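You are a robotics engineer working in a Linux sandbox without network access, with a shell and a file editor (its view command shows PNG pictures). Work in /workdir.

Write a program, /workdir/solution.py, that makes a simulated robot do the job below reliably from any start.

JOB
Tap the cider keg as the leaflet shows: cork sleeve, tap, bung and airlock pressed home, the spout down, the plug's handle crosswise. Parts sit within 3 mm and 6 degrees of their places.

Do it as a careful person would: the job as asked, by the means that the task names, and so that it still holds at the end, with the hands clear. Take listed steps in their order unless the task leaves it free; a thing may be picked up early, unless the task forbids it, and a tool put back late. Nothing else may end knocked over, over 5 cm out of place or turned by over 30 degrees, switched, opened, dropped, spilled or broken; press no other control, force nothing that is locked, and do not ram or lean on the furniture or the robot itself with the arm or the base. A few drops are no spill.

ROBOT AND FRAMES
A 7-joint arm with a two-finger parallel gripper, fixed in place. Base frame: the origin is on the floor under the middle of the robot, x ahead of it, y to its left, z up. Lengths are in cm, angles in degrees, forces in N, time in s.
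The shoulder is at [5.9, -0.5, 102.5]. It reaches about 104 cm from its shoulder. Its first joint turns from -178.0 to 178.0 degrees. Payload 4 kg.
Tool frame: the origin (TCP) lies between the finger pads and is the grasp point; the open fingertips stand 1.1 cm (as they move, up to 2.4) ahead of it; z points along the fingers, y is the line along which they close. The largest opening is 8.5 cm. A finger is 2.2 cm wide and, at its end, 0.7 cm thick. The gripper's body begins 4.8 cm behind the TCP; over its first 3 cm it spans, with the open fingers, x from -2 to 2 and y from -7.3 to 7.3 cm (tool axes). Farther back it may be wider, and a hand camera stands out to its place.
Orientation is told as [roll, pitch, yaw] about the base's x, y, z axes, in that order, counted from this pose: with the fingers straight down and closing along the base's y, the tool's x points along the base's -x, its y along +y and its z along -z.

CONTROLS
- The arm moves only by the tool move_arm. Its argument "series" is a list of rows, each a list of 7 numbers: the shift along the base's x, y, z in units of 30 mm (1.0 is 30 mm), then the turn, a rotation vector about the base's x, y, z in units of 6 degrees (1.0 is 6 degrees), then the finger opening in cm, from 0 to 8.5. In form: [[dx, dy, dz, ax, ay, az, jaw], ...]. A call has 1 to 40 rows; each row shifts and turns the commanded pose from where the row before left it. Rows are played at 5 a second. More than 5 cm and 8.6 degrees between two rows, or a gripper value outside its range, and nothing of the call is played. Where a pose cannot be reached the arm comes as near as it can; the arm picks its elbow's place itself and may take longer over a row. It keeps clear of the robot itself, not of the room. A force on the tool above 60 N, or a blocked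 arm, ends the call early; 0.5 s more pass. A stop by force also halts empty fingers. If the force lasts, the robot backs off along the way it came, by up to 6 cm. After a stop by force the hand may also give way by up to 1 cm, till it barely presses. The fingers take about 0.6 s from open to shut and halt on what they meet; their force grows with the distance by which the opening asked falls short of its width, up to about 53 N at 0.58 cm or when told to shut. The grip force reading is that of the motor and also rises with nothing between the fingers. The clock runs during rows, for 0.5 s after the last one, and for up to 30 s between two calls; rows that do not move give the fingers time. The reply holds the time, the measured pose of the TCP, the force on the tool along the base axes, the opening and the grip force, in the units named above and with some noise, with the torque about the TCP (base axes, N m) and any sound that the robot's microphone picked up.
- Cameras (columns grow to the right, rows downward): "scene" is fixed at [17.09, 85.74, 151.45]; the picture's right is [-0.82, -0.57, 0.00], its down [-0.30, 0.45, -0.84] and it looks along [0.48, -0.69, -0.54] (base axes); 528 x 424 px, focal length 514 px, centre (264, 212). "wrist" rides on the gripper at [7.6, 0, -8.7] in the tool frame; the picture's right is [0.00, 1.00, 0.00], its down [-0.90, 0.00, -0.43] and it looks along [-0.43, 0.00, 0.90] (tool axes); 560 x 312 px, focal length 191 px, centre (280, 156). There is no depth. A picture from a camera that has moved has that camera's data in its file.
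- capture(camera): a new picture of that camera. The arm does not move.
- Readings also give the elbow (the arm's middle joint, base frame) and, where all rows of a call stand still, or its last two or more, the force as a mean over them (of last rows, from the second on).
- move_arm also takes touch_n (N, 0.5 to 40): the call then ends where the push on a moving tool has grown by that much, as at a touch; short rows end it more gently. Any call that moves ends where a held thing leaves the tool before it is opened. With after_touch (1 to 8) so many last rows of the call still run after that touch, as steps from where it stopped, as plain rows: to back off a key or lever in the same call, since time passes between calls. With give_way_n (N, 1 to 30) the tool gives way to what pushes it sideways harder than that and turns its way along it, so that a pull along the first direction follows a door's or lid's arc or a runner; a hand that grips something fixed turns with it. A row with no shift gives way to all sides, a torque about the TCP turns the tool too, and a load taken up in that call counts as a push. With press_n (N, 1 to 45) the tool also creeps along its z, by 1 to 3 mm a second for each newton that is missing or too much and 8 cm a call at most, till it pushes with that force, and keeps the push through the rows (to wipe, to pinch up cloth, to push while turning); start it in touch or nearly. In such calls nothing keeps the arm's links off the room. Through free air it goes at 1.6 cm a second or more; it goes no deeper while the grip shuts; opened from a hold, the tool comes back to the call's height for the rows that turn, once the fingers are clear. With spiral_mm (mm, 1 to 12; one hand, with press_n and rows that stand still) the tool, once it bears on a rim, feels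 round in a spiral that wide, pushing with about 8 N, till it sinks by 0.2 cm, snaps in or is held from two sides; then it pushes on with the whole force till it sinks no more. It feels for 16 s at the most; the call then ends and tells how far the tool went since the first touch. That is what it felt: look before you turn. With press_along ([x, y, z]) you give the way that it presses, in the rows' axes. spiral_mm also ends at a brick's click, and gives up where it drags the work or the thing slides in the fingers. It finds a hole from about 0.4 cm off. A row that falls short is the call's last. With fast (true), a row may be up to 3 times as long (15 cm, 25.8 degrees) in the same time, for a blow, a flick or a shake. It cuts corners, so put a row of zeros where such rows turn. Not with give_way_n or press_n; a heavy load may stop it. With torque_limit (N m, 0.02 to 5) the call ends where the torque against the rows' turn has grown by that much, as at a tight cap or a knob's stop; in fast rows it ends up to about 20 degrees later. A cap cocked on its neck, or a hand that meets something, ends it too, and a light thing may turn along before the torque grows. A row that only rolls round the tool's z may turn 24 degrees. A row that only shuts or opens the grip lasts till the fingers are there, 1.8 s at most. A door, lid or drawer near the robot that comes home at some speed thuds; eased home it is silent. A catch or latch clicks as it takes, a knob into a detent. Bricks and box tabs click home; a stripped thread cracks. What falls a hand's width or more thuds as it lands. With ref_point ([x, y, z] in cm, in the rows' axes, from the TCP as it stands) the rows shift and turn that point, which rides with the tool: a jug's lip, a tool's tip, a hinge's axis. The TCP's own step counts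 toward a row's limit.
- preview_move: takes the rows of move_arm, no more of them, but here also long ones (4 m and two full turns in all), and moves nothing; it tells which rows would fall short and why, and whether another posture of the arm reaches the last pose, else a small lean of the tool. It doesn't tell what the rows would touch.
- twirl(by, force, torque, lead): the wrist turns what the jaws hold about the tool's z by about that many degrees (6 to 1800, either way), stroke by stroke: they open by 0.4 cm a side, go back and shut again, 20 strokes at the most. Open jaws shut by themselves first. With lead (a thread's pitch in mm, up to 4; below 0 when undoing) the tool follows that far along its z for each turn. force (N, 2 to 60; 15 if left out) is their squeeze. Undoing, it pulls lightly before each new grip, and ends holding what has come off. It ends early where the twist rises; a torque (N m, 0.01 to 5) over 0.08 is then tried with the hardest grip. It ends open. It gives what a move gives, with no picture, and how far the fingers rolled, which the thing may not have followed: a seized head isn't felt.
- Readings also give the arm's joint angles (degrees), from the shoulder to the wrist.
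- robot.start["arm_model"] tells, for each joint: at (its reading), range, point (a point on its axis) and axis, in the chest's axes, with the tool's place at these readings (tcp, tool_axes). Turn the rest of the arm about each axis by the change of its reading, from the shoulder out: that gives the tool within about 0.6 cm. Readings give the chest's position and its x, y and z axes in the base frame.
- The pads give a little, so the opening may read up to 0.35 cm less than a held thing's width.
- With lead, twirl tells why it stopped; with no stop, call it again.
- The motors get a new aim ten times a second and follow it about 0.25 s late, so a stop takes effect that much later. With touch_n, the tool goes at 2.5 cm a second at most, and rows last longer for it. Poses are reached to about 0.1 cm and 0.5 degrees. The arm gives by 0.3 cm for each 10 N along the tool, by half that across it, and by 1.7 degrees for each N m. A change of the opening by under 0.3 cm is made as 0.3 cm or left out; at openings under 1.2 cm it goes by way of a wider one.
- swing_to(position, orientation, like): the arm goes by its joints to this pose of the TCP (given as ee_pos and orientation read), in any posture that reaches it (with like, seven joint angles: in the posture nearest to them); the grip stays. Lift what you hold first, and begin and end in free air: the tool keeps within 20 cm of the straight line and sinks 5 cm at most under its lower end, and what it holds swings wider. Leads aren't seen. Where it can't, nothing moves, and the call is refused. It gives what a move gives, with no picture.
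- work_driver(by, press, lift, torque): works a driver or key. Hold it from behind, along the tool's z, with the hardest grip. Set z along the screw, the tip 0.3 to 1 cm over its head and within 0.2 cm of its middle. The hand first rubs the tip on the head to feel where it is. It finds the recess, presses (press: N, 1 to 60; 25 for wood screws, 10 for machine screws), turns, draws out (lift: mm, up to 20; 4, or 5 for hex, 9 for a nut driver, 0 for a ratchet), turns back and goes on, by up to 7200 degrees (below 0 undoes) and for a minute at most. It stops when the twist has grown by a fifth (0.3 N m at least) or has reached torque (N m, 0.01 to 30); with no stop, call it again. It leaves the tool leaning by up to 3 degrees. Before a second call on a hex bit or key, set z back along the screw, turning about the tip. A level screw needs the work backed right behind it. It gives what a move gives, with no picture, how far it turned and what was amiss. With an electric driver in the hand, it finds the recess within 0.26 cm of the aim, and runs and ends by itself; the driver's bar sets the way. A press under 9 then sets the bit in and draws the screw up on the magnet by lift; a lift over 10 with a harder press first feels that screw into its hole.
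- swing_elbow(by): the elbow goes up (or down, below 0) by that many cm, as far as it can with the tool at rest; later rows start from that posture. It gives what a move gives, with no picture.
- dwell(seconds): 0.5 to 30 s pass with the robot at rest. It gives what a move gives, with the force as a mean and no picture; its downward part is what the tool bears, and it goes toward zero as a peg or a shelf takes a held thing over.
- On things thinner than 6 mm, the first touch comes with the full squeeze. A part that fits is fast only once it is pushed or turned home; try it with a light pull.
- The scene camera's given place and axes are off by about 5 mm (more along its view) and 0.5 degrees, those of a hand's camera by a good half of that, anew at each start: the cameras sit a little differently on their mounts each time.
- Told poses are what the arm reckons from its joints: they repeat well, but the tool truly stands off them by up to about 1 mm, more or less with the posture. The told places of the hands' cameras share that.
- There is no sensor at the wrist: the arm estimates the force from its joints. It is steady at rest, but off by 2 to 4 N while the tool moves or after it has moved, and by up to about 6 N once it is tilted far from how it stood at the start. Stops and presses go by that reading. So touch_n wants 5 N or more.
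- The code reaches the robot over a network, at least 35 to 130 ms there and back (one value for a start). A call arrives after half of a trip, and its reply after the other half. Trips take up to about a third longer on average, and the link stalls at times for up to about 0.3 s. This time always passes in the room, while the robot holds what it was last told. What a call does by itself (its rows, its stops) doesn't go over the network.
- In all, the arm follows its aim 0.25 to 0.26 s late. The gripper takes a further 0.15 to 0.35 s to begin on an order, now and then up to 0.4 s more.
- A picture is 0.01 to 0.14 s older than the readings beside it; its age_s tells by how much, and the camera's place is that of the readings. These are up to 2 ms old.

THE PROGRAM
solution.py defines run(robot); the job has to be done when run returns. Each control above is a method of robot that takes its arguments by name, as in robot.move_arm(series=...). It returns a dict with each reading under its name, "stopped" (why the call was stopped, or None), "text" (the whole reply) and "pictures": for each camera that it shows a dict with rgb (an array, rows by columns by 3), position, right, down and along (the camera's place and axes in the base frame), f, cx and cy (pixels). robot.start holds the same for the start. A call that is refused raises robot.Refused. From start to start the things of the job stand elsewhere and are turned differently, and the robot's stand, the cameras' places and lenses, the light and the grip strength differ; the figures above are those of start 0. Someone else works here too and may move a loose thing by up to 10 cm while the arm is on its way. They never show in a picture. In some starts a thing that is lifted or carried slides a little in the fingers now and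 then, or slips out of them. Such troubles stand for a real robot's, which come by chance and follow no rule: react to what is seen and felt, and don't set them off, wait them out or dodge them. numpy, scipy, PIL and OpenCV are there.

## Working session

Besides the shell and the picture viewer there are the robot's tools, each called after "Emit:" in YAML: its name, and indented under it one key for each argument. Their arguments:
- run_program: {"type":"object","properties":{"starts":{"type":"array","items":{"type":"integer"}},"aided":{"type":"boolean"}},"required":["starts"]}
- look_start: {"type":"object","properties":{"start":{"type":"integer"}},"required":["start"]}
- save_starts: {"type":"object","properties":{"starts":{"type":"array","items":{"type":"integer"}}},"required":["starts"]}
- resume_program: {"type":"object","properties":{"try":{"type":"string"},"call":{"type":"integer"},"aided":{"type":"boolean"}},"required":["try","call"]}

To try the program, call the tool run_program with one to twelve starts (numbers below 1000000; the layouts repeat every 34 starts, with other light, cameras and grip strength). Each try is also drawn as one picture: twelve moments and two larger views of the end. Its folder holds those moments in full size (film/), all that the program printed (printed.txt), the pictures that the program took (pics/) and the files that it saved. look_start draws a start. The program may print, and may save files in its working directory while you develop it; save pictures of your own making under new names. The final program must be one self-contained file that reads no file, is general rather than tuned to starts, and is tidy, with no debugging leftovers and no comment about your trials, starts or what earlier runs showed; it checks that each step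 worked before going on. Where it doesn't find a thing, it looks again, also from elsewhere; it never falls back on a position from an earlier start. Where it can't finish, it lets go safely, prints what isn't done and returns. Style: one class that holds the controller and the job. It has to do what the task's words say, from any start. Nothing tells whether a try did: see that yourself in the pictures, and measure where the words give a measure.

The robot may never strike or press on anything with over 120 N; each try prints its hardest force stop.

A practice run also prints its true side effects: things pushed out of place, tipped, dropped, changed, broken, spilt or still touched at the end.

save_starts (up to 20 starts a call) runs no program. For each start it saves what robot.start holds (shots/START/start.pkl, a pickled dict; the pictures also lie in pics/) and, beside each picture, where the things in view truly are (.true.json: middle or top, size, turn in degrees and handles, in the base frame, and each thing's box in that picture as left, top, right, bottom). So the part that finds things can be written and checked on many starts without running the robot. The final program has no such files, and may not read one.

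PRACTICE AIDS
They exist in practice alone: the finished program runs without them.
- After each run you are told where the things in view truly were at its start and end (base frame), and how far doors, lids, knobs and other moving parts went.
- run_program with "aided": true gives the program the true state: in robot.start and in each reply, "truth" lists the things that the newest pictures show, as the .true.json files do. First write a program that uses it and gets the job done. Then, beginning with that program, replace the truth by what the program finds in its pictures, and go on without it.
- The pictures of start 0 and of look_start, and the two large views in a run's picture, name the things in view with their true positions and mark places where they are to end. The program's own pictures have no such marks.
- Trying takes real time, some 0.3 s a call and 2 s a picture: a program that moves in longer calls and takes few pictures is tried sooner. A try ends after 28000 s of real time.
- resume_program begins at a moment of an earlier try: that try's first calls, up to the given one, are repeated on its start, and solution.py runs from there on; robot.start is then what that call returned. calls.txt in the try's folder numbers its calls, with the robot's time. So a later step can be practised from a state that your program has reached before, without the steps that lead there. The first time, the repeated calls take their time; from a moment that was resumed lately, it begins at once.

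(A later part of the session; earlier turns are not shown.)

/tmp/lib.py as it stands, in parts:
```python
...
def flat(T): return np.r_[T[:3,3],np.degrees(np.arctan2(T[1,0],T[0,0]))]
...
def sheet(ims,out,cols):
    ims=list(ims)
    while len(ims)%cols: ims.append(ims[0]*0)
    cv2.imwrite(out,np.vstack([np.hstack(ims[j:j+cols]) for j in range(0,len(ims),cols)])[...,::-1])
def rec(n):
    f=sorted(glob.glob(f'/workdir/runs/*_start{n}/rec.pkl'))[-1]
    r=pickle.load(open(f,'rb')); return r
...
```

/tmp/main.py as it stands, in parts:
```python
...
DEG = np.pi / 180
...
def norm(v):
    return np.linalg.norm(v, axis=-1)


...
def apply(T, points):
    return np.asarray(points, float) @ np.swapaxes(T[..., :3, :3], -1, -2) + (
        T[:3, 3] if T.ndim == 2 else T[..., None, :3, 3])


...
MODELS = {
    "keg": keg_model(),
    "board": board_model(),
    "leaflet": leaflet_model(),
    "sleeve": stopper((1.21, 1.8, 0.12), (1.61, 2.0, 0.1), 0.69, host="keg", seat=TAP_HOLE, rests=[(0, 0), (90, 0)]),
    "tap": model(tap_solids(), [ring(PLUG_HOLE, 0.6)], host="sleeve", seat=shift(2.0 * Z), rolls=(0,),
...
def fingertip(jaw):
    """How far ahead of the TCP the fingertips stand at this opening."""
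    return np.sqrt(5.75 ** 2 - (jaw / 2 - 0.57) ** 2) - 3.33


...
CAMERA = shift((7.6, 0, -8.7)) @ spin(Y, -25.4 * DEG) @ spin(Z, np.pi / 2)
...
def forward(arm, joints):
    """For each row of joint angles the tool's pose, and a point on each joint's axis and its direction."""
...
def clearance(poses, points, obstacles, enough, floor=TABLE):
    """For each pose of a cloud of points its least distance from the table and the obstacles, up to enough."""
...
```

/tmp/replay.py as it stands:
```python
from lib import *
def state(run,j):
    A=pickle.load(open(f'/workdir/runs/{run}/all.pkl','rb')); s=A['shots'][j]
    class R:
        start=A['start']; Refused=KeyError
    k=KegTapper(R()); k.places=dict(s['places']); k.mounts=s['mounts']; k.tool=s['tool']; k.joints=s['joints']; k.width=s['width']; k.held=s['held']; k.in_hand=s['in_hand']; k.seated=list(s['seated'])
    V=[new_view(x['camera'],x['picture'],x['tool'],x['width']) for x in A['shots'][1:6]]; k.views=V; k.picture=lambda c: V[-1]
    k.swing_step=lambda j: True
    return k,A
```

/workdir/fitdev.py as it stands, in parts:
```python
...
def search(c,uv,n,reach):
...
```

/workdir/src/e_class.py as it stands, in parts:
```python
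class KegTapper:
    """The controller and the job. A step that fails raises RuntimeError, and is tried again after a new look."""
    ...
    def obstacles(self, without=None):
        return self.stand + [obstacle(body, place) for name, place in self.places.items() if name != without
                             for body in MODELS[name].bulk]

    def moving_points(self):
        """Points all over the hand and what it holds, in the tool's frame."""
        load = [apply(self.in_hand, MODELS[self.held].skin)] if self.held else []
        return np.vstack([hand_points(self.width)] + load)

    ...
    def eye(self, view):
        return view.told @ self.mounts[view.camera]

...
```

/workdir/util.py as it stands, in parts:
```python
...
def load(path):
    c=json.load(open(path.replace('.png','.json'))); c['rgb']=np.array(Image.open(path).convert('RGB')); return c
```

```bash
cd /tmp; python brief.py '034_*' | cut -c1-200 | grep -v "refusal" | awk '/^fit/ && length($0)<75 {next} {print}' | uniq | head -230
```

```text
===== 034_start50
fit plug @102 t226 | w1.1 o2.5 c2.9 z [ 0.27  0.43 -0.86] rests 37 [0. 0. 1.] 
   in hand plug shift [ 0.17 -0.05 -0.47] turn [0. 0. 0.] err [-0.25 -0.62  0.31]
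   > lay_down @116 t254
     #125 w0.00 f [-0.9 -2.   0.4] the held thing left the tool; the commanded pose i thud
   RAISE the plug has slipped out of the fingers
   > find plug @125 t272 | w4.0 o4.7 c3.5 z [ 0.05 -0.03 -1.  ]  
   in hand plug shift [0.55 0.22 0.49] turn [-0. -0. -0.] err [ 0.01 -0.1   0.1 ]
end ['> withdraw @408 t820']

===== 034_start57
fit bung @152 t304 | w4.0 o5.4 c0.7 z [-0.07 -0.24 -0.97] rests 16 [-0.8  0.6  0. ] 
   > lay_down @165 t332 | w4.0 o5.4 c2.2 z [ 0.21 -0.16 -0.97]  
end ['> withdraw @308 t606']

===== 034_start69
fit plug @101 t230 | w4.0 o4.7 c6.1 z [ 0.11 -0.42 -0.9 ] rests 37 [-0.83  0.53 -0.17] 
   > lay_down @117 t265 | w4.0 o5.3 c0.4 z [ 0.35 -0.23 -0.91] rests 37 [0. 0. 1.] 
   > lay_down @142 t314
end ['> withdraw @334 t688']

===== 034_start71
end ['> withdraw @274 t547']

===== 034_start72
   RAISE the sleeve does not go into its hole
   > start_afresh @71 t186
   > lay_down @73 t188 | w3.2 o4.6 c2.4 z [ 0.1  -0.49 -0.87]  
end ['> withdraw @404 t849']

===== 034_start74
     #203 w0.00 f [-1.9  0.1  4.6] stopped in row 2: the arm was blocked; the command
end ['> withdraw @326 t637']

===== 034_start75
fit plug @97 t198 | w1.1 o1.8 c6.3 z [-0.02 -0.45 -0.89] rests 37 [-0.85  0.52  0.  ] 
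   > lay_down @111 t230
     #119 w0.00 f [-3.2  0.7  0.5] the held thing left the tool; the commanded pose i
   RAISE the plug has slipped out of the fingers
   > find plug @119 t246 | w4.0 o4.7 c4.3 z [ 0.34 -0.28 -0.9 ] rests 37 [0. 0. 1.] 
   > lay_down @143 t292
     #145 w0.00 f [-1.2  0.   1.2] the held thing left the tool; the commanded pose i
   RAISE the plug has slipped out of the fingers
   > start_afresh @145 t297 | w4.0 o4.7 c4.3 z [ 0.42  0.03 -0.91] rests 37 [0. 0. 1.] 
   > lay_down @190 t392
     #191 w0.00 f [-0.3  0.8  2.3] the held thing left the tool; the commanded pose i
   RAISE the plug has slipped out of the fingers
   > start_afresh @191 t396 | w4.0 o4.7 c6.0 z [ 0.4   0.08 -0.91] rests 37 [0. 0. 1.] 
   > lay_down @230 t476
     #232 w2.27 f [ 0.3 -0.9  0.5] the held thing left the tool; the commanded pose i
   RAISE the plug has slipped out of the fingers
   > start_afresh @232 t479 | w4.0 o5.3 c1.2 z [ 0.39 -0.13 -0.91] rests 37 [0. 0. 1.] 
   > lay_down @272 t553 | w4.0 o5.3 c0.0 z [ 0.  0. -1.]  
     #297 w0.80 f [-0.5  0.2  1.7] the held thing left the tool; the commanded pose i
   RAISE the plug has slipped out of the fingers
   > start_afresh @297 t599 | w5.1 o5.8 c6.7 z [-0.12 -0.69 -0.71] rests 37 [-0.76  0.65  0.  ] 
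   < pick False cpu 0.2
   > find plug @331 t668 | w4.0 o5.3 c1.2 z [-0.14 -0.41 -0.9 ] rests 37 [0. 0. 1.] 
   > lay_down @351 t702 | w4.0 o5.3 c0.0 z [ 0.  0. -1.]  
fit bung @409 t802 | w4.0 o5.4 c2.6 z [ 0.01  0.   -1.  ]   | w4.0 o5.4 c2.6 z [ 0.    0.12 -0.99]  
   > draw_out @506 t986
end ['> withdraw @634 t1215']

===== 034_start77
end ['> withdraw @255 t529']

===== 034_start78
     #110 w0.00 f [-0.3 -0.2  0.6] the held thing left the tool; the commanded pose i thud
   RAISE the plug has slipped out of the fingers
   > find plug @110 t217 | w5.1 o5.8 c7.4 z [-0.   -0.52 -0.85] rests 37 [ 0.64  0.75 -0.17] 
   > lay_down @146 t297 | w4.0 o5.3 c0.4 z [-0.11 -0.13 -0.99]  
   RAISE the plug cannot be put in as it is held
   > start_afresh @193 t394
   > lay_down @195 t397
   in hand plug shift [-0.52 -0.1   0.13] turn [-0.  0.  0.] err [-0.43 -0.44  0.35] | w4.0 o5.3 c0.4 z [ 0.12  0.15 -0.98]  
   RAISE the plug cannot be put in as it is held
   > start_afresh @274 t540
   > lay_down @275 t542
     #278 w0.00 f [ 0.  -2.4 -5.6] the held thing left the tool; the commanded pose i thud
   RAISE the plug has slipped out of the fingers
   > start_afresh @278 t547 | w4.0 o5.3 c2.0 z [ 0.3   0.14 -0.94] rests 37 [-0.57 -0.8  -0.17] 
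   > lay_down @313 t615
     #320 w0.00 f [-0.3  0.   0.4] the held thing left the tool; the commanded pose i
   RAISE the plug has slipped out of the fingers
   > start_afresh @320 t627 | w4.0 o5.3 c0.4 z [-0.15 -0.11 -0.98]  
   RAISE the plug cannot be put in as it is held
   > start_afresh @383 t757
   > lay_down @385 t759 | w4.0 o5.3 c0.4 z [ 0.17  0.14 -0.97]  
     #442 w0.35 f [-1.6 -1.  -5.9] the held thing left the tool; the commanded pose i thud
   RAISE the plug has slipped out of the fingers
   > start_afresh @442 t865
   RAISE the plug can neither be put in nor laid down
end ['> withdraw @468 t900']

===== 034_start79
   RAISE the airlock cannot be put in as it is held
   > start_afresh @266 t532
   > lay_down @267 t534 | w3.3 o4.7 c0.4 z [ 0.38 -0.32 -0.86]  
end ['> withdraw @383 t747']

===== 034_start80
     #42 w0.00 f [ 0.4 -0.8 -0.2] the held thing left the tool; the commanded pose i
   RAISE the sleeve has slipped out of the fingers
   > find sleeve @42 t90 | w3.8 o4.5 c7.4 z [ 0.48 -0.82 -0.31] rests 16 [-0.98  0.2   0.  ] 
   RAISE there is no clear way for the arm
   > start_afresh @59 t115
   RAISE the hand cannot get at the sleeve
   > start_afresh @85 t184
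   RAISE the hand cannot get at the sleeve
   > start_afresh @107 t245 | w3.8 o4.5 c7.4 z [ 0.58 -0.65 -0.49] rests 16 [-0.13  0.99  0.  ] 
   < pick False cpu 0.3
   > find sleeve @138 t358
   RAISE the hand cannot get at the sleeve
   > start_afresh @157 t393 | w3.8 o4.5 c6.7 z [ 0.51 -0.78 -0.36] rests 16 [-0.13  0.99  0.  ] 
   > lay_down @204 t516 | w3.2 o4.6 c2.2 z [ 0.25 -0.06 -0.97]  
     #317 w0.00 f [0.7 1.4 0.5] the held thing left the tool; the commanded pose i thud
   RAISE the plug has slipped out of the fingers
   > find plug @317 t757 | w4.0 o4.7 c5.0 z [ 0.39 -0.21 -0.9 ] rests 37 [-0.96  0.24 -0.17] 
   in hand plug shift [ 0.25  0.02 -0.43] turn [-0.  0. -0.] err [-0.44  0.17  0.25]
   > lay_down @344 t810 | w4.0 o5.3 c0.4 z [ 0.41 -0.1  -0.91] rests 37 [0. 0. 1.] 
   < pick False cpu 0.1
   > find plug @363 t849 | w4.0 o4.7 c4.3 z [ 0.44 -0.06 -0.9 ] rests 37 [0. 0. 1.] 
   > lay_down @384 t893 | w4.0 o5.3 c0.0 z [-0. -0. -1.]  
   < pick False cpu 0.1
   > find plug @403 t935 | w4.0 o5.3 c0.0 z [ 0.22 -0.16 -0.96]  
     #430 w0.00 f [1.8 0.1 0. ] the held thing left the tool; the commanded pose i
   RAISE the plug has slipped out of the fingers
   > start_afresh @430 t982
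   > find plug @461 t1031 | w5.1 o6.5 c3.5 z [ 0.07 -0.2  -0.98] rests 37 [-0.98  0.2   0.  ] 
   > lay_down @485 t1090 | w1.1 o2.5 c3.2 z [ 0.12 -0.72 -0.68] rests 37 [0. 0. 1.] 
   < pick False cpu 0.7
   > find plug @506 t1132 | w4.0 o5.3 c1.2 z [ 0.42 -0.06 -0.91] rests 37 [0. 0. 1.] 
   > lay_down @534 t1201 | w4.0 o5.3 c0.0 z [ 0.  0. -1.]  
     #607 w0.00 f [ 0.6 -0.1 -0.5] the held thing left the tool; the commanded pose i thud
   RAISE the bung has slipped out of the fingers
   > find bung @607 t1333
   RAISE the hand cannot get at the bung
   > start_afresh @644 t1389
   > find bung @667 t1435
   RAISE the bung is not to be seen
   > start_afresh @769 t1627
   > find bung @795 t1673
   RAISE the bung is not to be seen
   > start_afresh @940 t1932
   > find bung @964 t1972
   RAISE the hand cannot get at the bung
   > start_afresh @1044 t2113
   > find bung @1069 t2161
   RAISE the bung is not to be seen
   > start_afresh @1173 t2356
   > find bung @1195 t2391
   RAISE the hand cannot get at the bung
   > start_afresh @1213 t2427
   > find bung @1237 t2474
   RAISE the hand cannot get at the bung
end ['> withdraw @1292 t2568']

===== 034_start92
fit plug @109 t235 | w4.0 o5.3 c0.0 z [ 0.31 -0.63 -0.72] rests 37 [0. 0. 1.] 
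   > lay_down @124 t270 | w4.0 o5.3 c0.0 z [-0.17 -0.2  -0.97]  
   in hand bung shift [-0.13 -0.02 -0.08] turn [ 0.42 -7.34 -0.  ] err [-0.18 -0.09  0.  ]
   RAISE the bung does not go into its hole
   > start_afresh @230 t506
   > lay_down @232 t509 | w4.0 o5.4 c2.6 z [ 0.    0.07 -1.  ]  
   < pick False cpu 0.3
   > find bung @280 t594 | w4.0 o5.4 c2.6 z [-0.01  0.03 -1.  ]  
end ['> withdraw @429 t865']
```

```bash
cd /tmp; cat > t_drop.py <<'EOF'
from lib import *
import re
for f in sorted(glob.glob('/workdir/runs/'+sys.argv[1]+'/all.pkl')):
    A=pickle.load(open(f,'rb')); S=A['shots']; o=[]; L=[l.strip() for l in open(f.replace('all.pkl','log.txt'))]; cur=None
    for i,l in enumerate(L):
        if l.startswith('> pick'): cur=dict(n=l.split()[2],d='?',sl='')
        if l.startswith('plan'): W=float(l.split()[2][1:])
        m=re.match(r'#(\d+) picture wrist no (\d+)',l)
        if m and cur and S[int(m.group(2))]['held']:
            s=S[int(m.group(2))]; n=s['held']; ih=s['in_hand']
            if cur['d']=='?':
                w=s['width']; P=apply(ih,MODELS[n].skin); side=np.abs(P[:,1])>np.abs(P[np.abs(P[:,0])<1.1,1]).max()-.12; ins=side&(np.abs(P[:,0])<1.1)
                cur['d']='%.1f'%(fingertip(w)-P[ins,2].min()); cur['c']=int(m.group(1)); cur['w']=W
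            sh=[float(x) for x in re.search(r'shift \[(.*?)\]',L[i+1]).group(1).split()]
            if np.hypot(sh[0],sh[2])>.35: cur['sl']+='(%.1f,%.1f)'%(sh[0],sh[2])
        if cur and l.startswith('#') and 'left the tool' in l:
            o.append('%s w%.1f d%s%s DROP+%s'%(cur['n'][:3],W,cur['d'],cur['sl'],int(l.split()[0][1:])-cur['c'] if 'c' in cur else 'lift')); cur=None
        if cur and l.startswith('> let_go'): o.append('%s d%s%s'%(cur['n'][:3],cur['d'],cur['sl'])); cur=None
    print(f.split('/')[-2][1:].replace('_start','_'),' | '.join(o))
EOF
python t_drop.py '0[23][3467]_*'
```

```text
26_0 sle d0.8 | tap d2.2 | plu d1.8 | bun d0.9 | air d1.3
26_1 sle d0.8 | tap d1.9 | plu w4.0 d1.0 DROP+4 | plu w4.0 d1.0 DROP+5 | plu d0.9 | plu w4.0 d2.1(0.0,0.3)(-0.7,0.2) DROP+130 | plu d1.1 | plu d2.1 | bun d0.9 | air d1.4
26_41 sle d1.0 | tap d1.9(-0.2,0.5) | plu d1.8(-0.1,0.4) | plu d1.0 | plu d1.0 | plu d2.1 | bun d0.9 | air d2.3(-0.2,0.4)
26_42 sle w3.2 d? DROP+lift | sle d0.8 | sle d0.8(0.1,-0.5) | tap d1.9 | plu d2.1 | bun d0.9(0.2,-0.4) | air d1.2
27_36 sle d0.8(-0.5,0.5)(0.3,-0.5) | tap d2.2(-0.2,0.5) | plu d2.2(-0.3,0.3)(0.2,-0.5) | bun d0.9(0.4,-0.6) | bun d0.9 | air d0.8(-0.5,0.5)
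27_39 sle d0.8(-0.3,0.4) | tap d2.2 | plu d2.6 | bun d0.9 | air d1.2
27_45 sle d0.8 | tap d1.9 | plu d2.1(0.1,0.4) | bun d0.9 | air d0.9(0.3,-0.5)
27_50 sle d0.8 | tap d2.2 | plu d3.0(-0.4,0.3) | plu d-0.1(-0.1,0.4) | plu w4.0 d2.2 DROP+2 | plu d0.8(0.6,-0.1)(-0.3,0.3) | bun d0.9(0.3,-0.7) | air d1.1
27_51 sle d0.8(-0.5,0.4)(0.2,-0.3) | tap d1.9(-0.3,0.7) | plu d2.6(0.4,-0.0)(0.3,-0.2)
27_52 sle d0.8 | tap d2.2 | plu d-0.4 | plu d2.2 | bun d0.9 | air d1.0
27_53 sle w3.2 d0.8 DROP+4
27_56 sle d0.8(-0.2,0.5)(0.2,-0.3) | tap d1.9(-0.2,0.5) | plu d2.1 | bun d0.9 | air d0.8
27_57 sle d1.0 | tap d1.9
27_58 sle d0.8 | tap d2.2 | plu d2.5 | plu d2.2 | bun d0.9 | air d1.3
27_62 sle d0.8 | tap d2.2 | plu d2.2 | bun d1.4 | bun w4.0 d1.1 DROP+2
27_63 sle w3.2 d? DROP+lift | sle d0.8(-0.2,0.4) | tap d2.1 | plu d2.2 | bun w4.0 d? DROP+lift | bun d0.9 | air d0.9
33_50 sle d0.8 | tap d2.2 | plu d3.0 | plu d2.1 | bun d0.9 | air d1.1
33_51 sle w3.2 d? DROP+lift | sle d0.8 | tap d1.9 | plu d2.1 | bun d0.9 | air d1.2
33_53 sle d0.8 | tap d1.9 | plu w4.0 d? DROP+lift | plu d2.1 | bun d1.1 | air d1.8 | air d1.8
33_57 sle w3.2 d? DROP+lift | sle d0.8 | tap d1.9 | plu d2.1(0.3,0.2) | bun d1.5 | bun d0.9(-0.0,0.6)
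33_62 sle d0.8 | tap d2.2 | plu d2.2 | bun d1.5 | bun d1.1(0.5,-0.0) | air d1.5
33_63 sle d0.8 | tap d2.2 | plu d2.6 | bun d1.0 | air d0.9
34_50 sle d0.8 | tap d2.2 | plu w1.1 d-0.6(0.2,-0.5) DROP+9 | plu d0.7(0.6,0.5) | bun d0.9 | air d1.2
34_57 sle d0.8 | tap d1.9 | plu d2.1 | bun d1.5 | bun d0.9 | air d1.3
34_69 sle d0.8 | tap d1.9 | plu d0.8 | plu d1.0 | plu d2.1 | bun d0.9 | air d1.4
34_71 sle d0.8 | tap d1.9 | plu d2.1 | bun d0.9 | air d1.3
34_72 sle d0.8 | sle d1.2 | tap d2.2 | plu d2.2 | bun d0.9 | air d1.3
34_74 sle d0.8 | tap d2.2 | plu d2.2 | bun d0.9 | air d1.3
34_75 sle d0.8 | tap d1.9 | plu w1.1 d2.0 DROP+8 | plu w4.0 d0.9 DROP+2 | plu w4.0 d0.9 DROP+1 | plu w4.0 d0.7 DROP+2 | plu d1.1(0.3,0.2) | plu w4.0 d2.1 DROP+2 | plu d1.1 | plu d2.1 | bun d0.9 | bun d0.9 | air d1.4
34_77 sle d0.8 | tap d2.2 | plu d2.2 | bun d0.9 | air d1.1
34_78 sle d1.0 | tap d2.2 | plu w4.0 d2.1 DROP+6 | plu d0.7 | plu d0.8(-0.5,0.1) | plu w4.0 d0.8 DROP+30 | plu w4.0 d1.0 DROP+7 | plu d0.8(0.3,0.2) | plu w4.0 d0.8 DROP+8
34_79 sle d0.8 | tap d1.9 | plu d2.1 | bun d0.9 | air d0.8 | air d1.4
34_80 sle w3.2 d1.0 DROP+6 | sle d1.9 | sle d1.0 | tap d2.2 | plu w4.0 d2.2 DROP+4 | plu d1.1(0.2,-0.4) | plu d0.9(-0.2,0.3) | plu w4.0 d2.2 DROP+4 | plu d0.8 | plu d1.1 | plu d2.1 | bun w4.0 d0.9 DROP+3
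34_92 sle d0.8 | tap d2.2 | plu d2.5 | plu d2.6 | bun d0.9 | bun d0.9 | air d1.1
```

```bash
cd /workdir/runs/034_start75; ls; sed -n '138,147p' calls.txt | cut -c1-260; awk '/@119 t246/{p=1} p{print} /> survey @/{if(p) exit}' log.txt | sed 's/^ *//' | tail -22 | cut -c1-160; awk '/@272 t553/{p=1} p{print} /> survey @/{if(p) exit}' log.txt | sed 's/^ *//' | tail -22 | cut -c1-160
```

```text
all.pkl
calls.txt
film
film.png
log.txt
pics
printed.txt
solution.py
138 287.0 s move_arm
139 288.4 s move_arm
140 289.4 s move_arm
141 292.3 s move_arm
142 292.4 s capture
143 295.3 s swing_to
144 296.6 s swing_to
145 298.4 s move_arm
146 300.1 s move_arm
147 300.2 s capture
#136 picture wrist no 24
#137 [ 46.97 -24.74  81.96] w4.67 f [-1.47 -0.67 -0.13]   
#138 [ 48.47 -25.9   78.34] w4.67 f [-1.6  0.9  1.7]   
#139 [ 49.26 -26.44  76.54] w4.67 f [-0.1  1.5  1.3]   
#140 [ 49.26 -26.44  76.57] w4.00 f [-0.13  1.41  1.31]   
#141 [ 49.26 -26.44  76.57] w4.00 f [-0.13  1.38  1.4 ]   
#142 [ 47.14 -24.71  81.99] w4.00 f [-0.3 -0.3 -1. ]   
#143 picture wrist no 25
in hand plug shift [-0.02  0.06 -0.02] turn [ 0.  0. -0.] None err [ 0.21 -0.11 -0.01]
< pick True cpu 1.4
> lay_down @143 t292
> bring @143 t292
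#145 [ 45.61 -27.76  81.35] w0.00 f [-1.2  0.   1.2] the held thing left the tool; the commanded pose i  
RAISE the plug has slipped out of the fingers
RAISE the plug has slipped out of the fingers
RAISE the plug has slipped out of the fingers
RAISE the plug has slipped out of the fingers
> start_afresh @145 t297
> back_off @145 t297
> ease @145 t297
#146 [ 45.14 -26.25  83.92] w0.00 f [-1.3 -1.8  1.7]   
> survey @146 t298
#285 [ 53.32 -37.3   79.54] w8.51 f [1.31 2.21 1.63]   
#288 picture wrist no 54
#289 [ 57.39 -30.66  85.28] w5.31 f [ 0.75 -1.17  1.13]   
#290 [ 57.46 -30.49  81.28] w5.31 f [-0.8 -0.2  1.6]   
#291 [ 57.62 -30.49  79.2 ] w5.31 f [-2.4  0.3  0.6]   
#292 [ 57.6  -30.48  79.31] w4.00 f [-2.48 -0.01  0.61]   
#293 [ 57.6  -30.48  79.31] w4.00 f [-2.48 -0.09  0.5 ]   
#294 [ 57.55 -30.51  85.26] w4.00 f [-0.1  0.2  0.7]   
#295 picture wrist no 55
in hand plug shift [0.1  0.1  0.07] turn [ 0.  0. -0.] None err [0.2  0.12 0.21]
< pick True cpu 1.4
> enter plug @295 t594
> bring @295 t594
#297 [ 55.67 -24.65  83.74] w0.80 f [-0.5  0.2  1.7] the held thing left the tool; the commanded pose i  
RAISE the plug has slipped out of the fingers
RAISE the plug has slipped out of the fingers
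RAISE the plug has slipped out of the fingers
> start_afresh @297 t599
> back_off @297 t599
> ease @297 t599
#298 [ 55.61 -24.84  86.92] w0.00 f [-1.1 -0.1 -0.8]   
> survey @298 t600
```

```bash
cd /tmp; python - <<'EOF'
from lib import *
ims=[]
for r in ('034_start75','034_start78'):
    A=pickle.load(open(f'/workdir/runs/{r}/all.pkl','rb')); last=-9
    for j,s in enumerate(A['shots']):
        if s['held']=='plug' and s['camera']=='wrist' and not A['shots'][j-1]['held']:
            im=cv2.resize(s['picture']['rgb'][100:230,205:355],(300,260),interpolation=cv2.INTER_CUBIC); cv2.putText(im,f"{r[-2:]} #{s['call']} w{s['width']:.2f}",(4,14),0,.5,(255,255,0)); ims.append(im)
sheet(ims,'/tmp/o.png',5)
EOF
```

```text
(no output)
```

View /tmp/o.png

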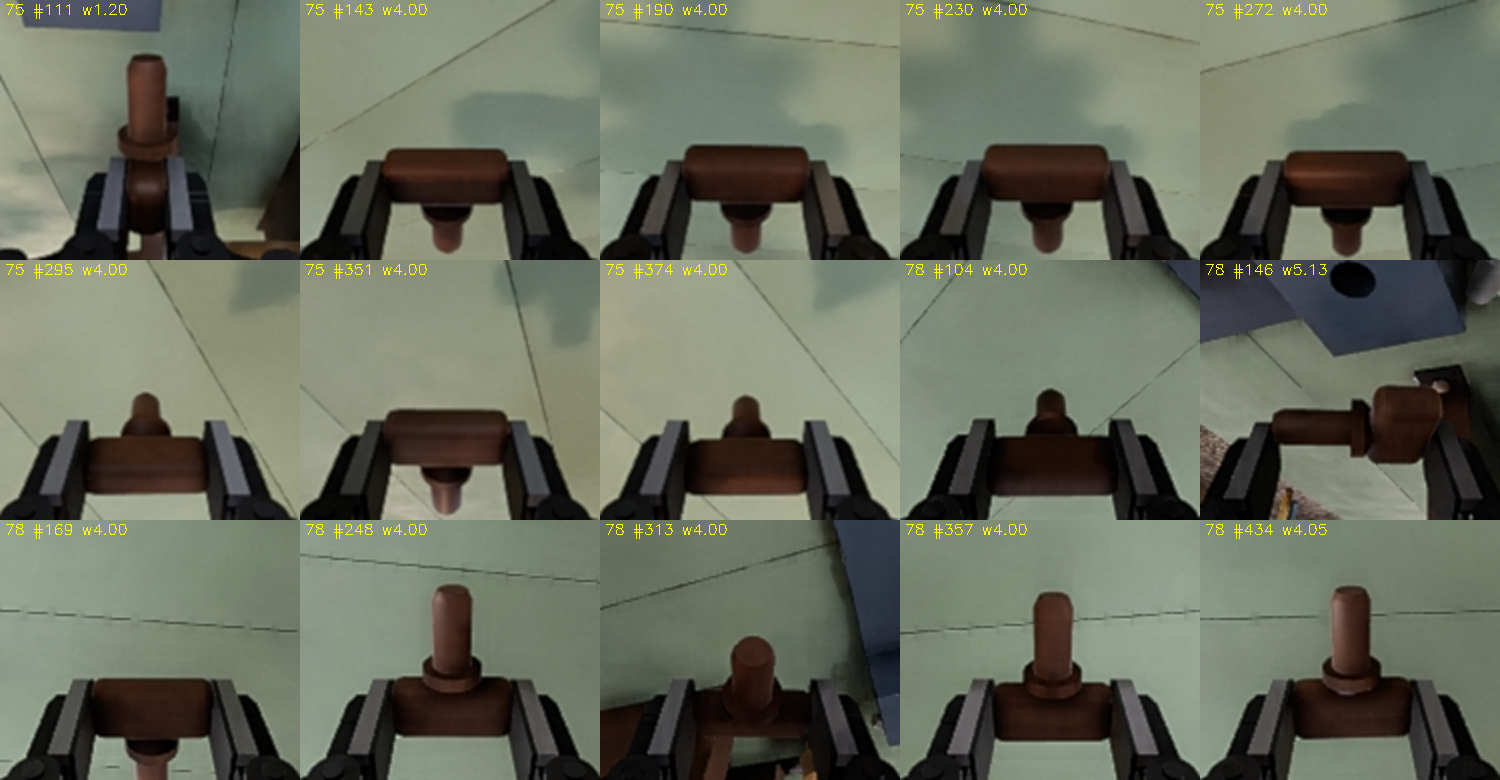

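```bash
cd /workdir/runs; for r in 034_start78 034_start79; do grep -n -B7 "cannot be put in as it is held" $r/log.txt | grep -v "RAISE\|^--" | sed 's/^[0-9]*- *//' | cut -c1-150 | uniq; done; cd /tmp; sed -i 's/    k.swing_step=/    k.measure_table(); k.swing_step=/' replay.py
```

```text
REFUSED swing [-64.81  68.73 -31.15 106.43 102.85 -62.96 -13.08]
refusal: it found no way there; nothing moved
REFUSED swing [-79.04  83.32 -57.02 105.95 125.19 -38.16 -26.75]
refusal: it found no way there; nothing moved
REFUSED swing [-79.09  83.39 -57.01 106.06 -54.81  38.09 153.37]
refusal: it found no way there; nothing moved
REFUSED swing [-64.85  68.76 -31.14 106.57 -77.18  62.94 167.07]
REFUSED swing [-64.93  68.79 -31.13 106.68 -77.26  62.9  -12.76]
refusal: it found no way there; nothing moved
REFUSED swing [-79.18  83.44 -56.99 106.17 -54.94  38.02 -26.42]
refusal: it found no way there; nothing moved
REFUSED swing [-79.14  83.36 -57.   106.06 125.06 -38.09 153.45]
refusal: it found no way there; nothing moved
REFUSED swing [-64.9   68.77 -31.14 106.55 102.76 -62.93 167.09]
REFUSED swing [-64.93  68.74 -31.15 106.72 -77.26  62.9  -12.78]
refusal: it found no way there; nothing moved
REFUSED swing [-79.19  83.4  -57.02 106.21 -54.95  38.01 -26.44]
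refusal: it found no way there; nothing moved
REFUSED swing [-79.14  83.32 -57.02 106.11 125.05 -38.07 153.43]
refusal: it found no way there; nothing moved
REFUSED swing [-64.9   68.72 -31.16 106.59 102.76 -62.92 167.07]
REFUSED swing [107.26 -33.63 120.37 122.77 -67.82  52.63 -18.22]
refusal: it found no way there; nothing moved
REFUSED swing [119.05 -41.97 136.37 111.86 115.33 -74.67 138.84]
refusal: it found no way there; nothing moved
REFUSED swing [107.45 -64.84 108.69 116.71 134.71 -46.06 128.7 ]
refusal: it found no way there; nothing moved
REFUSED swing [-27.13  34.22  -0.58 115.94 100.36 -95.53 150.63]
```

```bash
cd /tmp; cat > t_ref.py <<'EOF'
from lib import *
import re
for f in sorted(glob.glob('/workdir/runs/'+sys.argv[1]+'/all.pkl')):
    A=pickle.load(open(f,'rb')); S=A['shots']; L=[l.strip() for l in open(f.replace('all.pkl','log.txt'))]; seen=[]
    k=KegTapper(Record(start=A['start']))
    for i,l in enumerate(L):
        m=re.match(r'#(\d+) picture \w+ no (\d+)',l)
        if m: s=S[int(m.group(2))]
        if l.startswith('REFUSED'):
            j=np.radians([float(x) for x in l[15:-1].split()])
            if any(np.abs(j-x)[:4].max()<3*DEG for x in seen): continue
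            seen.append(j); k.places=dict(s['places']); k.held=s['held']; k.in_hand=s['in_hand']; k.width=s['width']
            T,piv,ax=forward(k.arm,j[None]); T=T[0]; piv=piv[0]; ob=k.obstacles(without=k.held)
            g=clearance(T[None],k.moving_points(),ob,9)[0]
            fa=np.linspace(piv[3],piv[5],20); r=clearance(np.eye(4)[None],fa,ob[2:],20)[0]; r0=clearance(np.eye(4)[None],fa,ob[:2],30,floor=0)[0]
            cam=apply(T,CAMERA[:3,3]); c=norm(np.linspace(piv[3],piv[5],40)-cam).min()
            print(f.split('/')[-2][-2:],k.held,np.degrees(j).round(0),'tcp',T[:3,3].round(0),'z',T[:3,2].round(1),'wrist',piv[5].round(0),'elb',piv[3].round(0),'hand %.1f fore %.1f stand %.0f cam %.0f'%(g,r,r0,c))
EOF
python t_ref.py '03[34]_*' | sed 's/\. / /g; s/  */ /g'
```

```text
50 airlock [-15 56 -19 98 93 -92 -29.] tcp [ 55 27 108.] z [0 1 0.3] wrist [ 55 -2 100.] elb [ 39 -9 126.] hand 5.1 fore 20.0 stand 28 cam 23
50 airlock [-32 70 -48 98 112 -67 -31.] tcp [ 54 27 105.] z [0 1 0.3] wrist [54 -3 97.] elb [ 39 -22 117.] hand 2.5 fore 20.0 stand 30 cam 24
53 None [-65 56 -54 144 -87 63 -41.] tcp [ 39 16 111.] z [0.4 0.9 0.3] wrist [ 27 -12 104.] elb [ 20 -32 126.] hand 9.0 fore 20.0 stand 17 cam 24
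53 None [ -48 -14 -17 144 -86 57 -122.] tcp [ 42 9 109.] z [ 0.7 0.5 -0.5] wrist [ 19 -6 123.] elb [ -1 7 143.] hand 7.2 fore 20.0 stand 8 cam 24
57 None [-10 -24 -12 144 -60 22 -97.] tcp [ 38 11 105.] z [ 0.7 0.3 -0.7] wrist [ 16 2 125.] elb [-11 2 141.] hand 6.8 fore 20.0 stand 11 cam 24
57 None [ -31 -9 -40 142 -107 24 -39.] tcp [ 43 18 103.] z [ 0.7 0.4 -0.6] wrist [ 22 5 122.] elb [ -0 3 144.] hand 5.1 fore 20.0 stand 13 cam 24
57 None [ -28 -9 -51 142 -159 9 -3.] tcp [ 43 18 102.] z [ 0.7 0.3 -0.6] wrist [ 20 9 121.] elb [ -1 3 144.] hand 5.0 fore 20.0 stand 12 cam 24
62 None [-34 -14 -6 144 -73 13 -95.] tcp [ 41 -10 102.] z [ 0.7 -0.2 -0.7] wrist [ 18 -6 123.] elb [ -3 5 143.] hand 5.1 fore 20.0 stand 9 cam 24
62 airlock [ 20 30 21 121 80 -9 -51.] tcp [58 3 86.] z [ 0.5 0 -0.9] wrist [ 42 3 112.] elb [ 26 7 139.] hand 4.1 fore 15.8 stand 20 cam 24
50 plug [ 75 42 36 137 -114 -21 -61.] tcp [40 8 81.] z [ 0.5 -0.5 -0.7] wrist [ 25 22 105.] elb [ 14 27 133.] hand 3.9 fore 18.4 stand 18 cam 24
50 plug [ 91 51 44 136 -111 -21 -51.] tcp [41 11 83.] z [ 0.6 -0.5 -0.6] wrist [ 21 26 102.] elb [ 6 33 129.] hand 3.6 fore 16.6 stand 15 cam 24
69 plug [-82 55 -34 112 109 -30 38.] tcp [ 51 -26 83.] z [ 0.8 0.3 -0.6] wrist [ 27 -36 100.] elb [ 10 -34 127.] hand 5.6 fore 20.0 stand 28 cam 24
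69 plug [-41 4 -38 137 1 25 133.] tcp [36 -1 91.] z [ 0.3 0 -1 ] wrist [ 28 -2 121.] elb [ 7 -2 144.] hand 3.2 fore 20.0 stand 14 cam 24
69 plug [-20 1 -12 139 -18 19 141.] tcp [39 -1 92.] z [ 0.4 0.1 -0.9] wrist [ 26 -3 121.] elb [ 6 -1 145.] hand 3.6 fore 20.0 stand 13 cam 24
69 plug [-60 4 -51 131 -14 35 141.] tcp [36 1 93.] z [ 0.2 0.2 -1 ] wrist [ 29 -4 123.] elb [ 7 -3 144.] hand 3.2 fore 20.0 stand 16 cam 24
69 plug [ -25 -14 -52 144 -106 -19 7.] tcp [ 40 6 101.] z [ 0.7 -0.1 -0.7] wrist [ 18 10 121.] elb [ -4 4 143.] hand 3.2 fore 20.0 stand 10 cam 24
69 plug [ 105 8 47 126 -152 -54 -108.] tcp [30 17 96.] z [ 0.4 -0.3 -0.9] wrist [ 19 25 123.] elb [ 5 6 144.] hand 4.3 fore 20.0 stand 11 cam 24
75 None [ -27 -26 -16 144 -63 45 -104.] tcp [ 33 14 104.] z [ 0.6 0.4 -0.7] wrist [ 16 1 125.] elb [-11 8 140.] hand 6.2 fore 20.0 stand 7 cam 24
77 None [-69 65 -53 141 -81 55 -60.] tcp [ 40 14 107.] z [0.4 0.9 0.2] wrist [ 28 -14 100.] elb [ 19 -36 121.] hand 9.0 fore 20.0 stand 19 cam 24
78 plug [-65 69 -31 106 103 -63 -13.] tcp [59 -8 91.] z [0.7 0.7 0 ] wrist [ 37 -30 91.] elb [ 22 -36 118.] hand 1.5 fore 17.1 stand 30 cam 24
78 plug [-79 83 -57 106 125 -38 -27.] tcp [59 -8 91.] z [ 0.7 0.7 -0 ] wrist [ 37 -30 91.] elb [ 13 -41 108.] hand 1.5 fore 17.1 stand 30 cam 24
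78 plug [-44 62 0 108 -91 90 -10.] tcp [59 -8 91.] z [ 0.7 0.7 -0 ] wrist [ 37 -30 91.] elb [ 33 -26 122.] hand 1.5 fore 17.0 stand 30 cam 24
79 None [ -49 -14 -17 144 -86 57 -123.] tcp [ 42 9 109.] z [ 0.7 0.5 -0.5] wrist [ 18 -6 123.] elb [ -1 7 143.] hand 7.2 fore 20.0 stand 8 cam 24
79 airlock [-27 38 -0 115 -79 95 -26.] tcp [ 50 12 107.] z [0.3 1 0 ] wrist [ 42 -18 107.] elb [ 29 -12 135.] hand 2.5 fore 20.0 stand 22 cam 24
79 airlock [-54 47 -43 113 -69 67 -35.] tcp [ 51 13 108.] z [ 0.3 1 -0 ] wrist [ 43 -17 108.] elb [ 23 -25 131.] hand 3.1 fore 20.0 stand 24 cam 24
79 airlock [107 -34 120 123 -68 53 -18.] tcp [ 50 11 109.] z [ 0.4 0.9 -0.2] wrist [ 37 -16 117.] elb [ 14 -21 138.] hand 5.3 fore 20.0 stand 20 cam 24
79 airlock [119 -42 136 112 115 -75 139.] tcp [ 51 10 112.] z [ 0.3 1 -0 ] wrist [ 43 -20 112.] elb [ 21 -24 134.] hand 6.7 fore 20.0 stand 23 cam 24
79 airlock [107 -65 109 117 135 -46 129.] tcp [ 49 11 107.] z [ 0.3 1 -0 ] wrist [ 41 -19 107.] elb [ 19 -36 121.] hand 2.4 fore 20.0 stand 29 cam 24
79 airlock [-27 34 -1 116 100 -96 151.] tcp [ 49 12 110.] z [0.3 1 0 ] wrist [ 41 -18 110.] elb [ 27 -11 137.] hand 5.2 fore 20.0 stand 21 cam 24
```

```bash
cd /workdir/runs; awk '/> enter sleeve/{p=1} p{print} /> start_afresh/{if(p) exit}' 034_start72/log.txt | sed 's/^ *//' | grep -v "picture\|^> push\|^> ease\|bring" | sed -E 's/^(#[0-9]+) \[[^]]*\]/\1/' | cut -c1-150;  awk '/> enter bung/{p=1} p{print} /> start_afresh/{if(p) exit}' 034_start92/log.txt | sed 's/^ *//' | grep -v "picture\|^> push\|^> ease\|bring" | sed -E 's/^(#[0-9]+) \[[^]]*\]/\1/' | cut -c1-150; awk '/> press bung/{p=1} p{print} /> fit airlock/{if(p) exit}' 034_start74/log.txt | sed 's/^ *//' | grep -v "picture\|^> push\|^> ease\|bring" | cut -c1-150
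```

```text
> enter sleeve @39 t87
#47 w3.15 rel [ 0.11 -0.02  3.32] F [ 0.1 -2.9  0.8]   
in hand sleeve shift [ 0.01 -0.03  0.01] turn [-0. -0.  0.] None err [-0.03 -0.03 -0.01]
#49 w3.15 rel [-0.05  0.02  2.36] F [ 0.7 -1.8  0.2]   
#50 w2.96 rel [-0.47  0.43  1.82] F [-0.38 -2.09 -7.45]   
#51 w2.96 rel [-0.46  0.55  1.84] F [ 1.07  2.5  -4.81]   
#52 w2.96 rel [-0.46  0.81  3.05] F [-1.09 -2.2   1.71]   
#53 w2.96 rel [-0.44  0.53  3.31] F [ 0.41 -3.8   2.3 ]   
#54 w2.96 rel [0.05 0.07 3.33] F [ 1.4  -2.5   0.19]   
in hand sleeve shift [0.26 0.02 0.23] turn [ 0. -0. -0.] None err [-0.23  0.05  0.1 ]
#56 w2.96 rel [ 0.5  -0.04  2.35] F [ 0.49 -1.5  -0.9 ]   
#57 w2.96 rel [0.6  0.55 2.01] F [-0.01 -2.17 -7.41]   
#58 w2.96 rel [0.88 0.67 3.13] F [-0.59 -3.    1.4 ]   
#59 w2.96 rel [0.65 0.57 3.43] F [-0.59 -3.5   1.5 ]   
#60 w2.96 rel [-0.09 -0.05  3.32] F [-1.9  -1.8   0.51]   
in hand sleeve shift [0.   0.02 0.  ] turn [-0. -0.  0.] None err [-0.23  0.12  0.04]
#62 w2.96 rel [-0.22  0.49  2.39] F [-1.   -1.8   0.31]   
#63 w2.96 rel [-0.7  -0.36  1.94] F [-0.23 -1.65 -7.79]   
#64 w2.96 rel [-0.88 -0.3   1.93] F [-2.11 -1.8  -1.39]   
#65 w2.96 rel [-0.94 -0.16  3.27] F [-0.79 -2.    2.4 ]   
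#66 w2.96 rel [ 0.02 -0.    3.29] F [ 0.8 -0.7  0.5]   
in hand sleeve shift [ 0.07 -0.04  0.06] turn [0. 0. 0.] None err [-0.25  0.03  0.05]
#68 w2.96 rel [-0.19 -0.44  2.4 ] F [-0.41 -2.9  -1.3 ]   
#69 w2.96 rel [-0.3  -0.09  1.98] F [-0.02 -1.89 -7.45]   
#70 w2.96 rel [-0.25  0.17  3.01] F [ 0.31 -2.9   2.2 ]   
#71 w2.96 rel [-0.25 -0.07  3.47] F [-0.29 -2.5   1.3 ]   
RAISE the sleeve does not go into its hole
RAISE the sleeve does not go into its hole
> start_afresh @71 t186
> enter bung @197 t403
#205 w3.72 rel [-0.05  0.02  3.1 ] F [ 0.2 -0.4 -0.3]   
in hand bung shift [0.01 0.12 0.  ] turn [-0.  0.  0.] None err [-0.18 -0.05 -0.1 ]
#207 w3.72 rel [ 0.05 -0.    2.19] F [ 0.3  0.5 -0.9]   
#208 w3.69 rel [ 0.12 -0.08  0.95] F [ 1.17  0.17 -8.93]   
#209 w3.69 rel [ 0.12 -0.09  0.96] F [ 2.5   0.21 -1.7 ]   
#210 w3.69 rel [ 0.2  -0.09  2.42] F [ 0.1 -0.2  0. ]   
#211 w3.69 rel [ 0.07 -0.    3.12] F [-0.1  0.1  0.2]   
in hand bung shift [-0.13 -0.02 -0.08] turn [ 0.42 -7.34 -0.  ] None err [-0.18 -0.09  0.  ]
#213 w3.69 rel [ 0.46 -0.07  2.15] F [ 1.4 -0.1 -1.6]   
#214 w3.69 rel [ 0.17 -0.14  1.12] F [ 1.23 -0.96 -8.94]   
#215 w3.69 rel [ 0.2  -0.16  1.15] F [ 9.32 -6.07 -4.4 ]   
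#216 w3.69 rel [ 0.65 -0.61  2.55] F [ 0.8 -0.8  1.1]   
#217 w3.69 rel [ 0.19 -0.16  2.58] F [-0.4  1.4 -0.8]   
#218 w3.69 rel [-0.06  0.06  3.11] F [-0.4  0.2 -0.9]   
in hand bung shift [-0.07 -0.02 -0.05] turn [-0. -0.  0.] None err [-0.17 -0.05 -0.05]
#220 w3.69 rel [-0.18  0.39  2.15] F [ 0.9  0.7 -0.1]   
#221 w3.69 rel [0.02 0.12 1.06] F [ 0.69  0.34 -8.86]   
#222 w3.69 rel [0.02 0.13 1.07] F [ 4.68  5.12 -2.8 ]   
#223 w3.69 rel [0.23 0.64 2.47] F [-0.   0.4  0.3]   
#224 w3.69 rel [0.01 0.16 2.6 ] F [-1.2 -0.3 -0.3]   
#225 w3.69 rel [-0.09  0.02  3.07] F [ 0.9 -0.1 -0.6]   
in hand bung shift [-0.03 -0.02 -0.02] turn [-0.  0. -0.] None err [-0.27 -0.01 -0.11]
#227 w3.69 rel [-0.18 -0.47  2.15] F [-0.   0.8 -1.1]   
#228 w3.69 rel [-0.42 -0.42  1.41] F [ 0.32 -0.51 -8.61]   
#229 w3.69 rel [-0.36 -0.17  1.42] F [-0.61  2.9  -3.5 ]   
#230 w3.69 rel [-0.37 -0.05  2.87] F [-0.3 -0.7  0.7]   
RAISE the bung does not go into its hole
RAISE the bung does not go into its hole
> start_afresh @230 t506
> press bung @185 t379
#186 [ 62.94  23.88 103.99] w0.00 f [ 1.1  -0.05  2.06]   
#190 [ 65.22  26.52 103.22] w0.00 f [0.8 1.7 1.2]   
#191 [ 65.36  26.6  101.21] w0.00 f [1.2 0.  3.2]   
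#192 [ 65.38  26.64 101.19] w0.00 f [-0.5  0.7 10.1]   
#193 [ 65.31  26.88 101.01] w0.00 f [-0.1  3.5 12.4]   
#194 [ 65.3   26.91 101.  ] w0.00 f [-1.8  2.  17.6]   
#195 [ 65.51  26.53 100.67] w0.00 f [-2.5 -0.4 19. ]   
#196 [ 65.48  26.54 100.65] w0.00 f [ 0.7  0.7 20.4]   
#197 [ 65.46  26.53 100.65] w0.00 f [-0.3  0.1 25.1]   
#198 [ 65.46  26.53 100.64] w0.00 f [-2.6  0.1 29.8]   
#199 [ 65.4   26.53 100.62] w0.00 f [-1.3  0.4 32.1]   
#200 [ 65.38  26.53 100.6 ] w0.00 f [-2.3 -0.1 35.4]   
#201 [ 65.35  26.51 100.6 ] w0.00 f [-1.1  0.  39.3]   
#202 [ 65.33  26.5  100.57] w0.00 f [-2.3  0.5 43.4]   
#203 [ 65.29  26.51 100.54] w0.00 f [-1.9  0.1  4.6] stopped in row 2: the arm was blocked; the command  
#204 [ 65.4   26.45 102.96] w0.00 f [1.2 0.8 0.4]   
#205 [ 65.41  26.46 102.96] w8.47 f [1.2  0.84 0.39]   
sits bung False off [ 0.06 -0.04  0.52] ang [ 3.86  1.18 -0.  ] sup 0.89 err [ 0.02  0.01 -0.08]
> press bung @212 t419
#213 [ 62.96  23.87 104.  ] w0.00 f [ 0.62 -0.19  3.25]   
#217 [ 65.17  26.47 102.46] w0.00 f [ 0.8 -0.1  0.9]   
#218 [ 65.25  26.5  100.5 ] w0.00 f [0.7 1.2 5. ]   
#219 [ 65.25  26.51 100.5 ] w0.00 f [-2.  -0.5 10.4]   
#220 [ 65.25  26.5  100.49] w0.00 f [-1.3 -0.1 13.1]   
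#221 [ 65.24  26.5  100.49] w0.00 f [-1.3 -0.8 17.8]   
#222 [ 65.24  26.5  100.49] w0.00 f [-2.4 -1.2 21.2]   
#223 [ 65.22  26.5  100.49] w0.00 f [-2.4 -0.7 25.2]   
#224 [ 65.21  26.5  100.48] w0.00 f [-1.8 -0.1 28. ]   
#225 [ 65.18  26.51 100.48] w0.00 f [-2.4 -0.9 32.2]   
#226 [ 65.17  26.52 100.45] w0.00 f [-3.4 -1.4 35.4]   
#227 [ 65.14  26.53 100.35] w0.00 f [-0.6 -1.6 39.2]   
#228 [ 65.12  26.49 100.28] w0.00 f [-2.5 -0.5 42.2]   
#229 [65.1  26.49 99.94] w0.00 f [-1.9 -0.9 41.4]  snap 
#230 [65.14 26.51 99.94] w0.00 f [2.7 1.8 3.6]   
#231 [ 65.11  26.46 102.27] w0.00 f [-0.7 -0.2  1.3]   
#232 [ 65.12  26.46 102.34] w8.47 f [-0.42 -0.3   1.4 ]   
sits bung True off [ 0.04  0.01 -0.09] ang [ 2.65  0.26 -0.  ] sup 0.84 err [-0.04  0.03 -0.09]
< drive_home True cpu 2.2
> fit airlock @239 t458
```

```bash
cd /tmp; python - <<'EOF'
from lib import *
A=pickle.load(open('/workdir/runs/034_start72/all.pkl','rb')); ims=[]
for j,s in enumerate(A['shots'][:14]):
    if s['held']=='sleeve' and s['camera']=='wrist':
        t=[x for x in s['truth'] if 'sleeve' in x['name']][0]
        print(j,s['call'],t['centre'],t.get('tilt'),{k:v for k,v in t.items() if k not in('name','centre','tilt','box')},flat(s['places']['keg']),s['places']['sleeve'][:3,2],apply(s['places']['sleeve'],MODELS['sleeve'].middle))
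        im=cv2.resize(s['picture']['rgb'][60:230,180:380],(400,340),interpolation=cv2.INTER_CUBIC); cv2.putText(im,f"#{s['call']} w{s['width']:.2f}",(4,14),0,.5,(255,255,0)); ims.append(im)
sheet(ims,'/tmp/o.png',3)
EOF
grep -h "in hand sleeve" -B2 /workdir/runs/034_*/log.txt | grep -o " w[0-9.]* " | sort | uniq -c
```

```text
7 39 [51.7, 50.6, 82.2] 90 {'size': [3.2, 3.2, 3.8], 'yaw': -68.0, 'foot_top_z': [80.6, 83.8]} [59.4  16.94 74.   -0.34] [-0.93 -0.38  0.01] [51.68 50.55 82.31]
8 48 [45.6, 16.9, 84.0] 90 {'size': [3.2, 3.2, 3.8], 'yaw': -91.0, 'foot_top_z': [81.8, 86.2]} [59.4  16.94 74.   -0.34] [-1.    0.01  0.  ] [45.58 16.91 83.98]
9 55 [45.6, 16.8, 83.7] 90 {'size': [3.2, 3.2, 3.8], 'yaw': -90.0, 'foot_top_z': [81.5, 86.0]} [59.4  16.94 74.   -0.34] [-1.    0.01  0.  ] [45.56 16.97 84.07]
10 61 [45.8, 17.0, 83.9] 91 {'size': [3.2, 3.2, 3.8], 'yaw': -90.0, 'foot_top_z': [81.6, 86.1]} [59.4  16.94 74.   -0.34] [-1.    0.   -0.01] [45.58 17.11 83.95]
11 67 [45.8, 16.9, 83.9] 88 {'size': [3.2, 3.2, 3.8], 'yaw': -88.0, 'foot_top_z': [81.6, 86.2]} [59.4  16.94 74.   -0.34] [-1.    0.01  0.01] [45.6 17.  84. ]
13 82 [57.3, -14.3, 78.7] 0 {'size': [3.2, 3.2, 3.8], 'yaw': 66.0, 'foot_top_z': [76.8, 80.6]} [59.4  16.94 74.   -0.34] [-0. -0.  1.] [ 57.23 -14.25  78.88]
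      2  w2.95 
      3  w2.96 
      2  w2.97 
      3  w3.00 
      2  w3.12 
      4  w3.13 
      1  w3.15 
      5  w3.17 
      6  w3.19 
      2  w3.20 
      1  w3.84 
```

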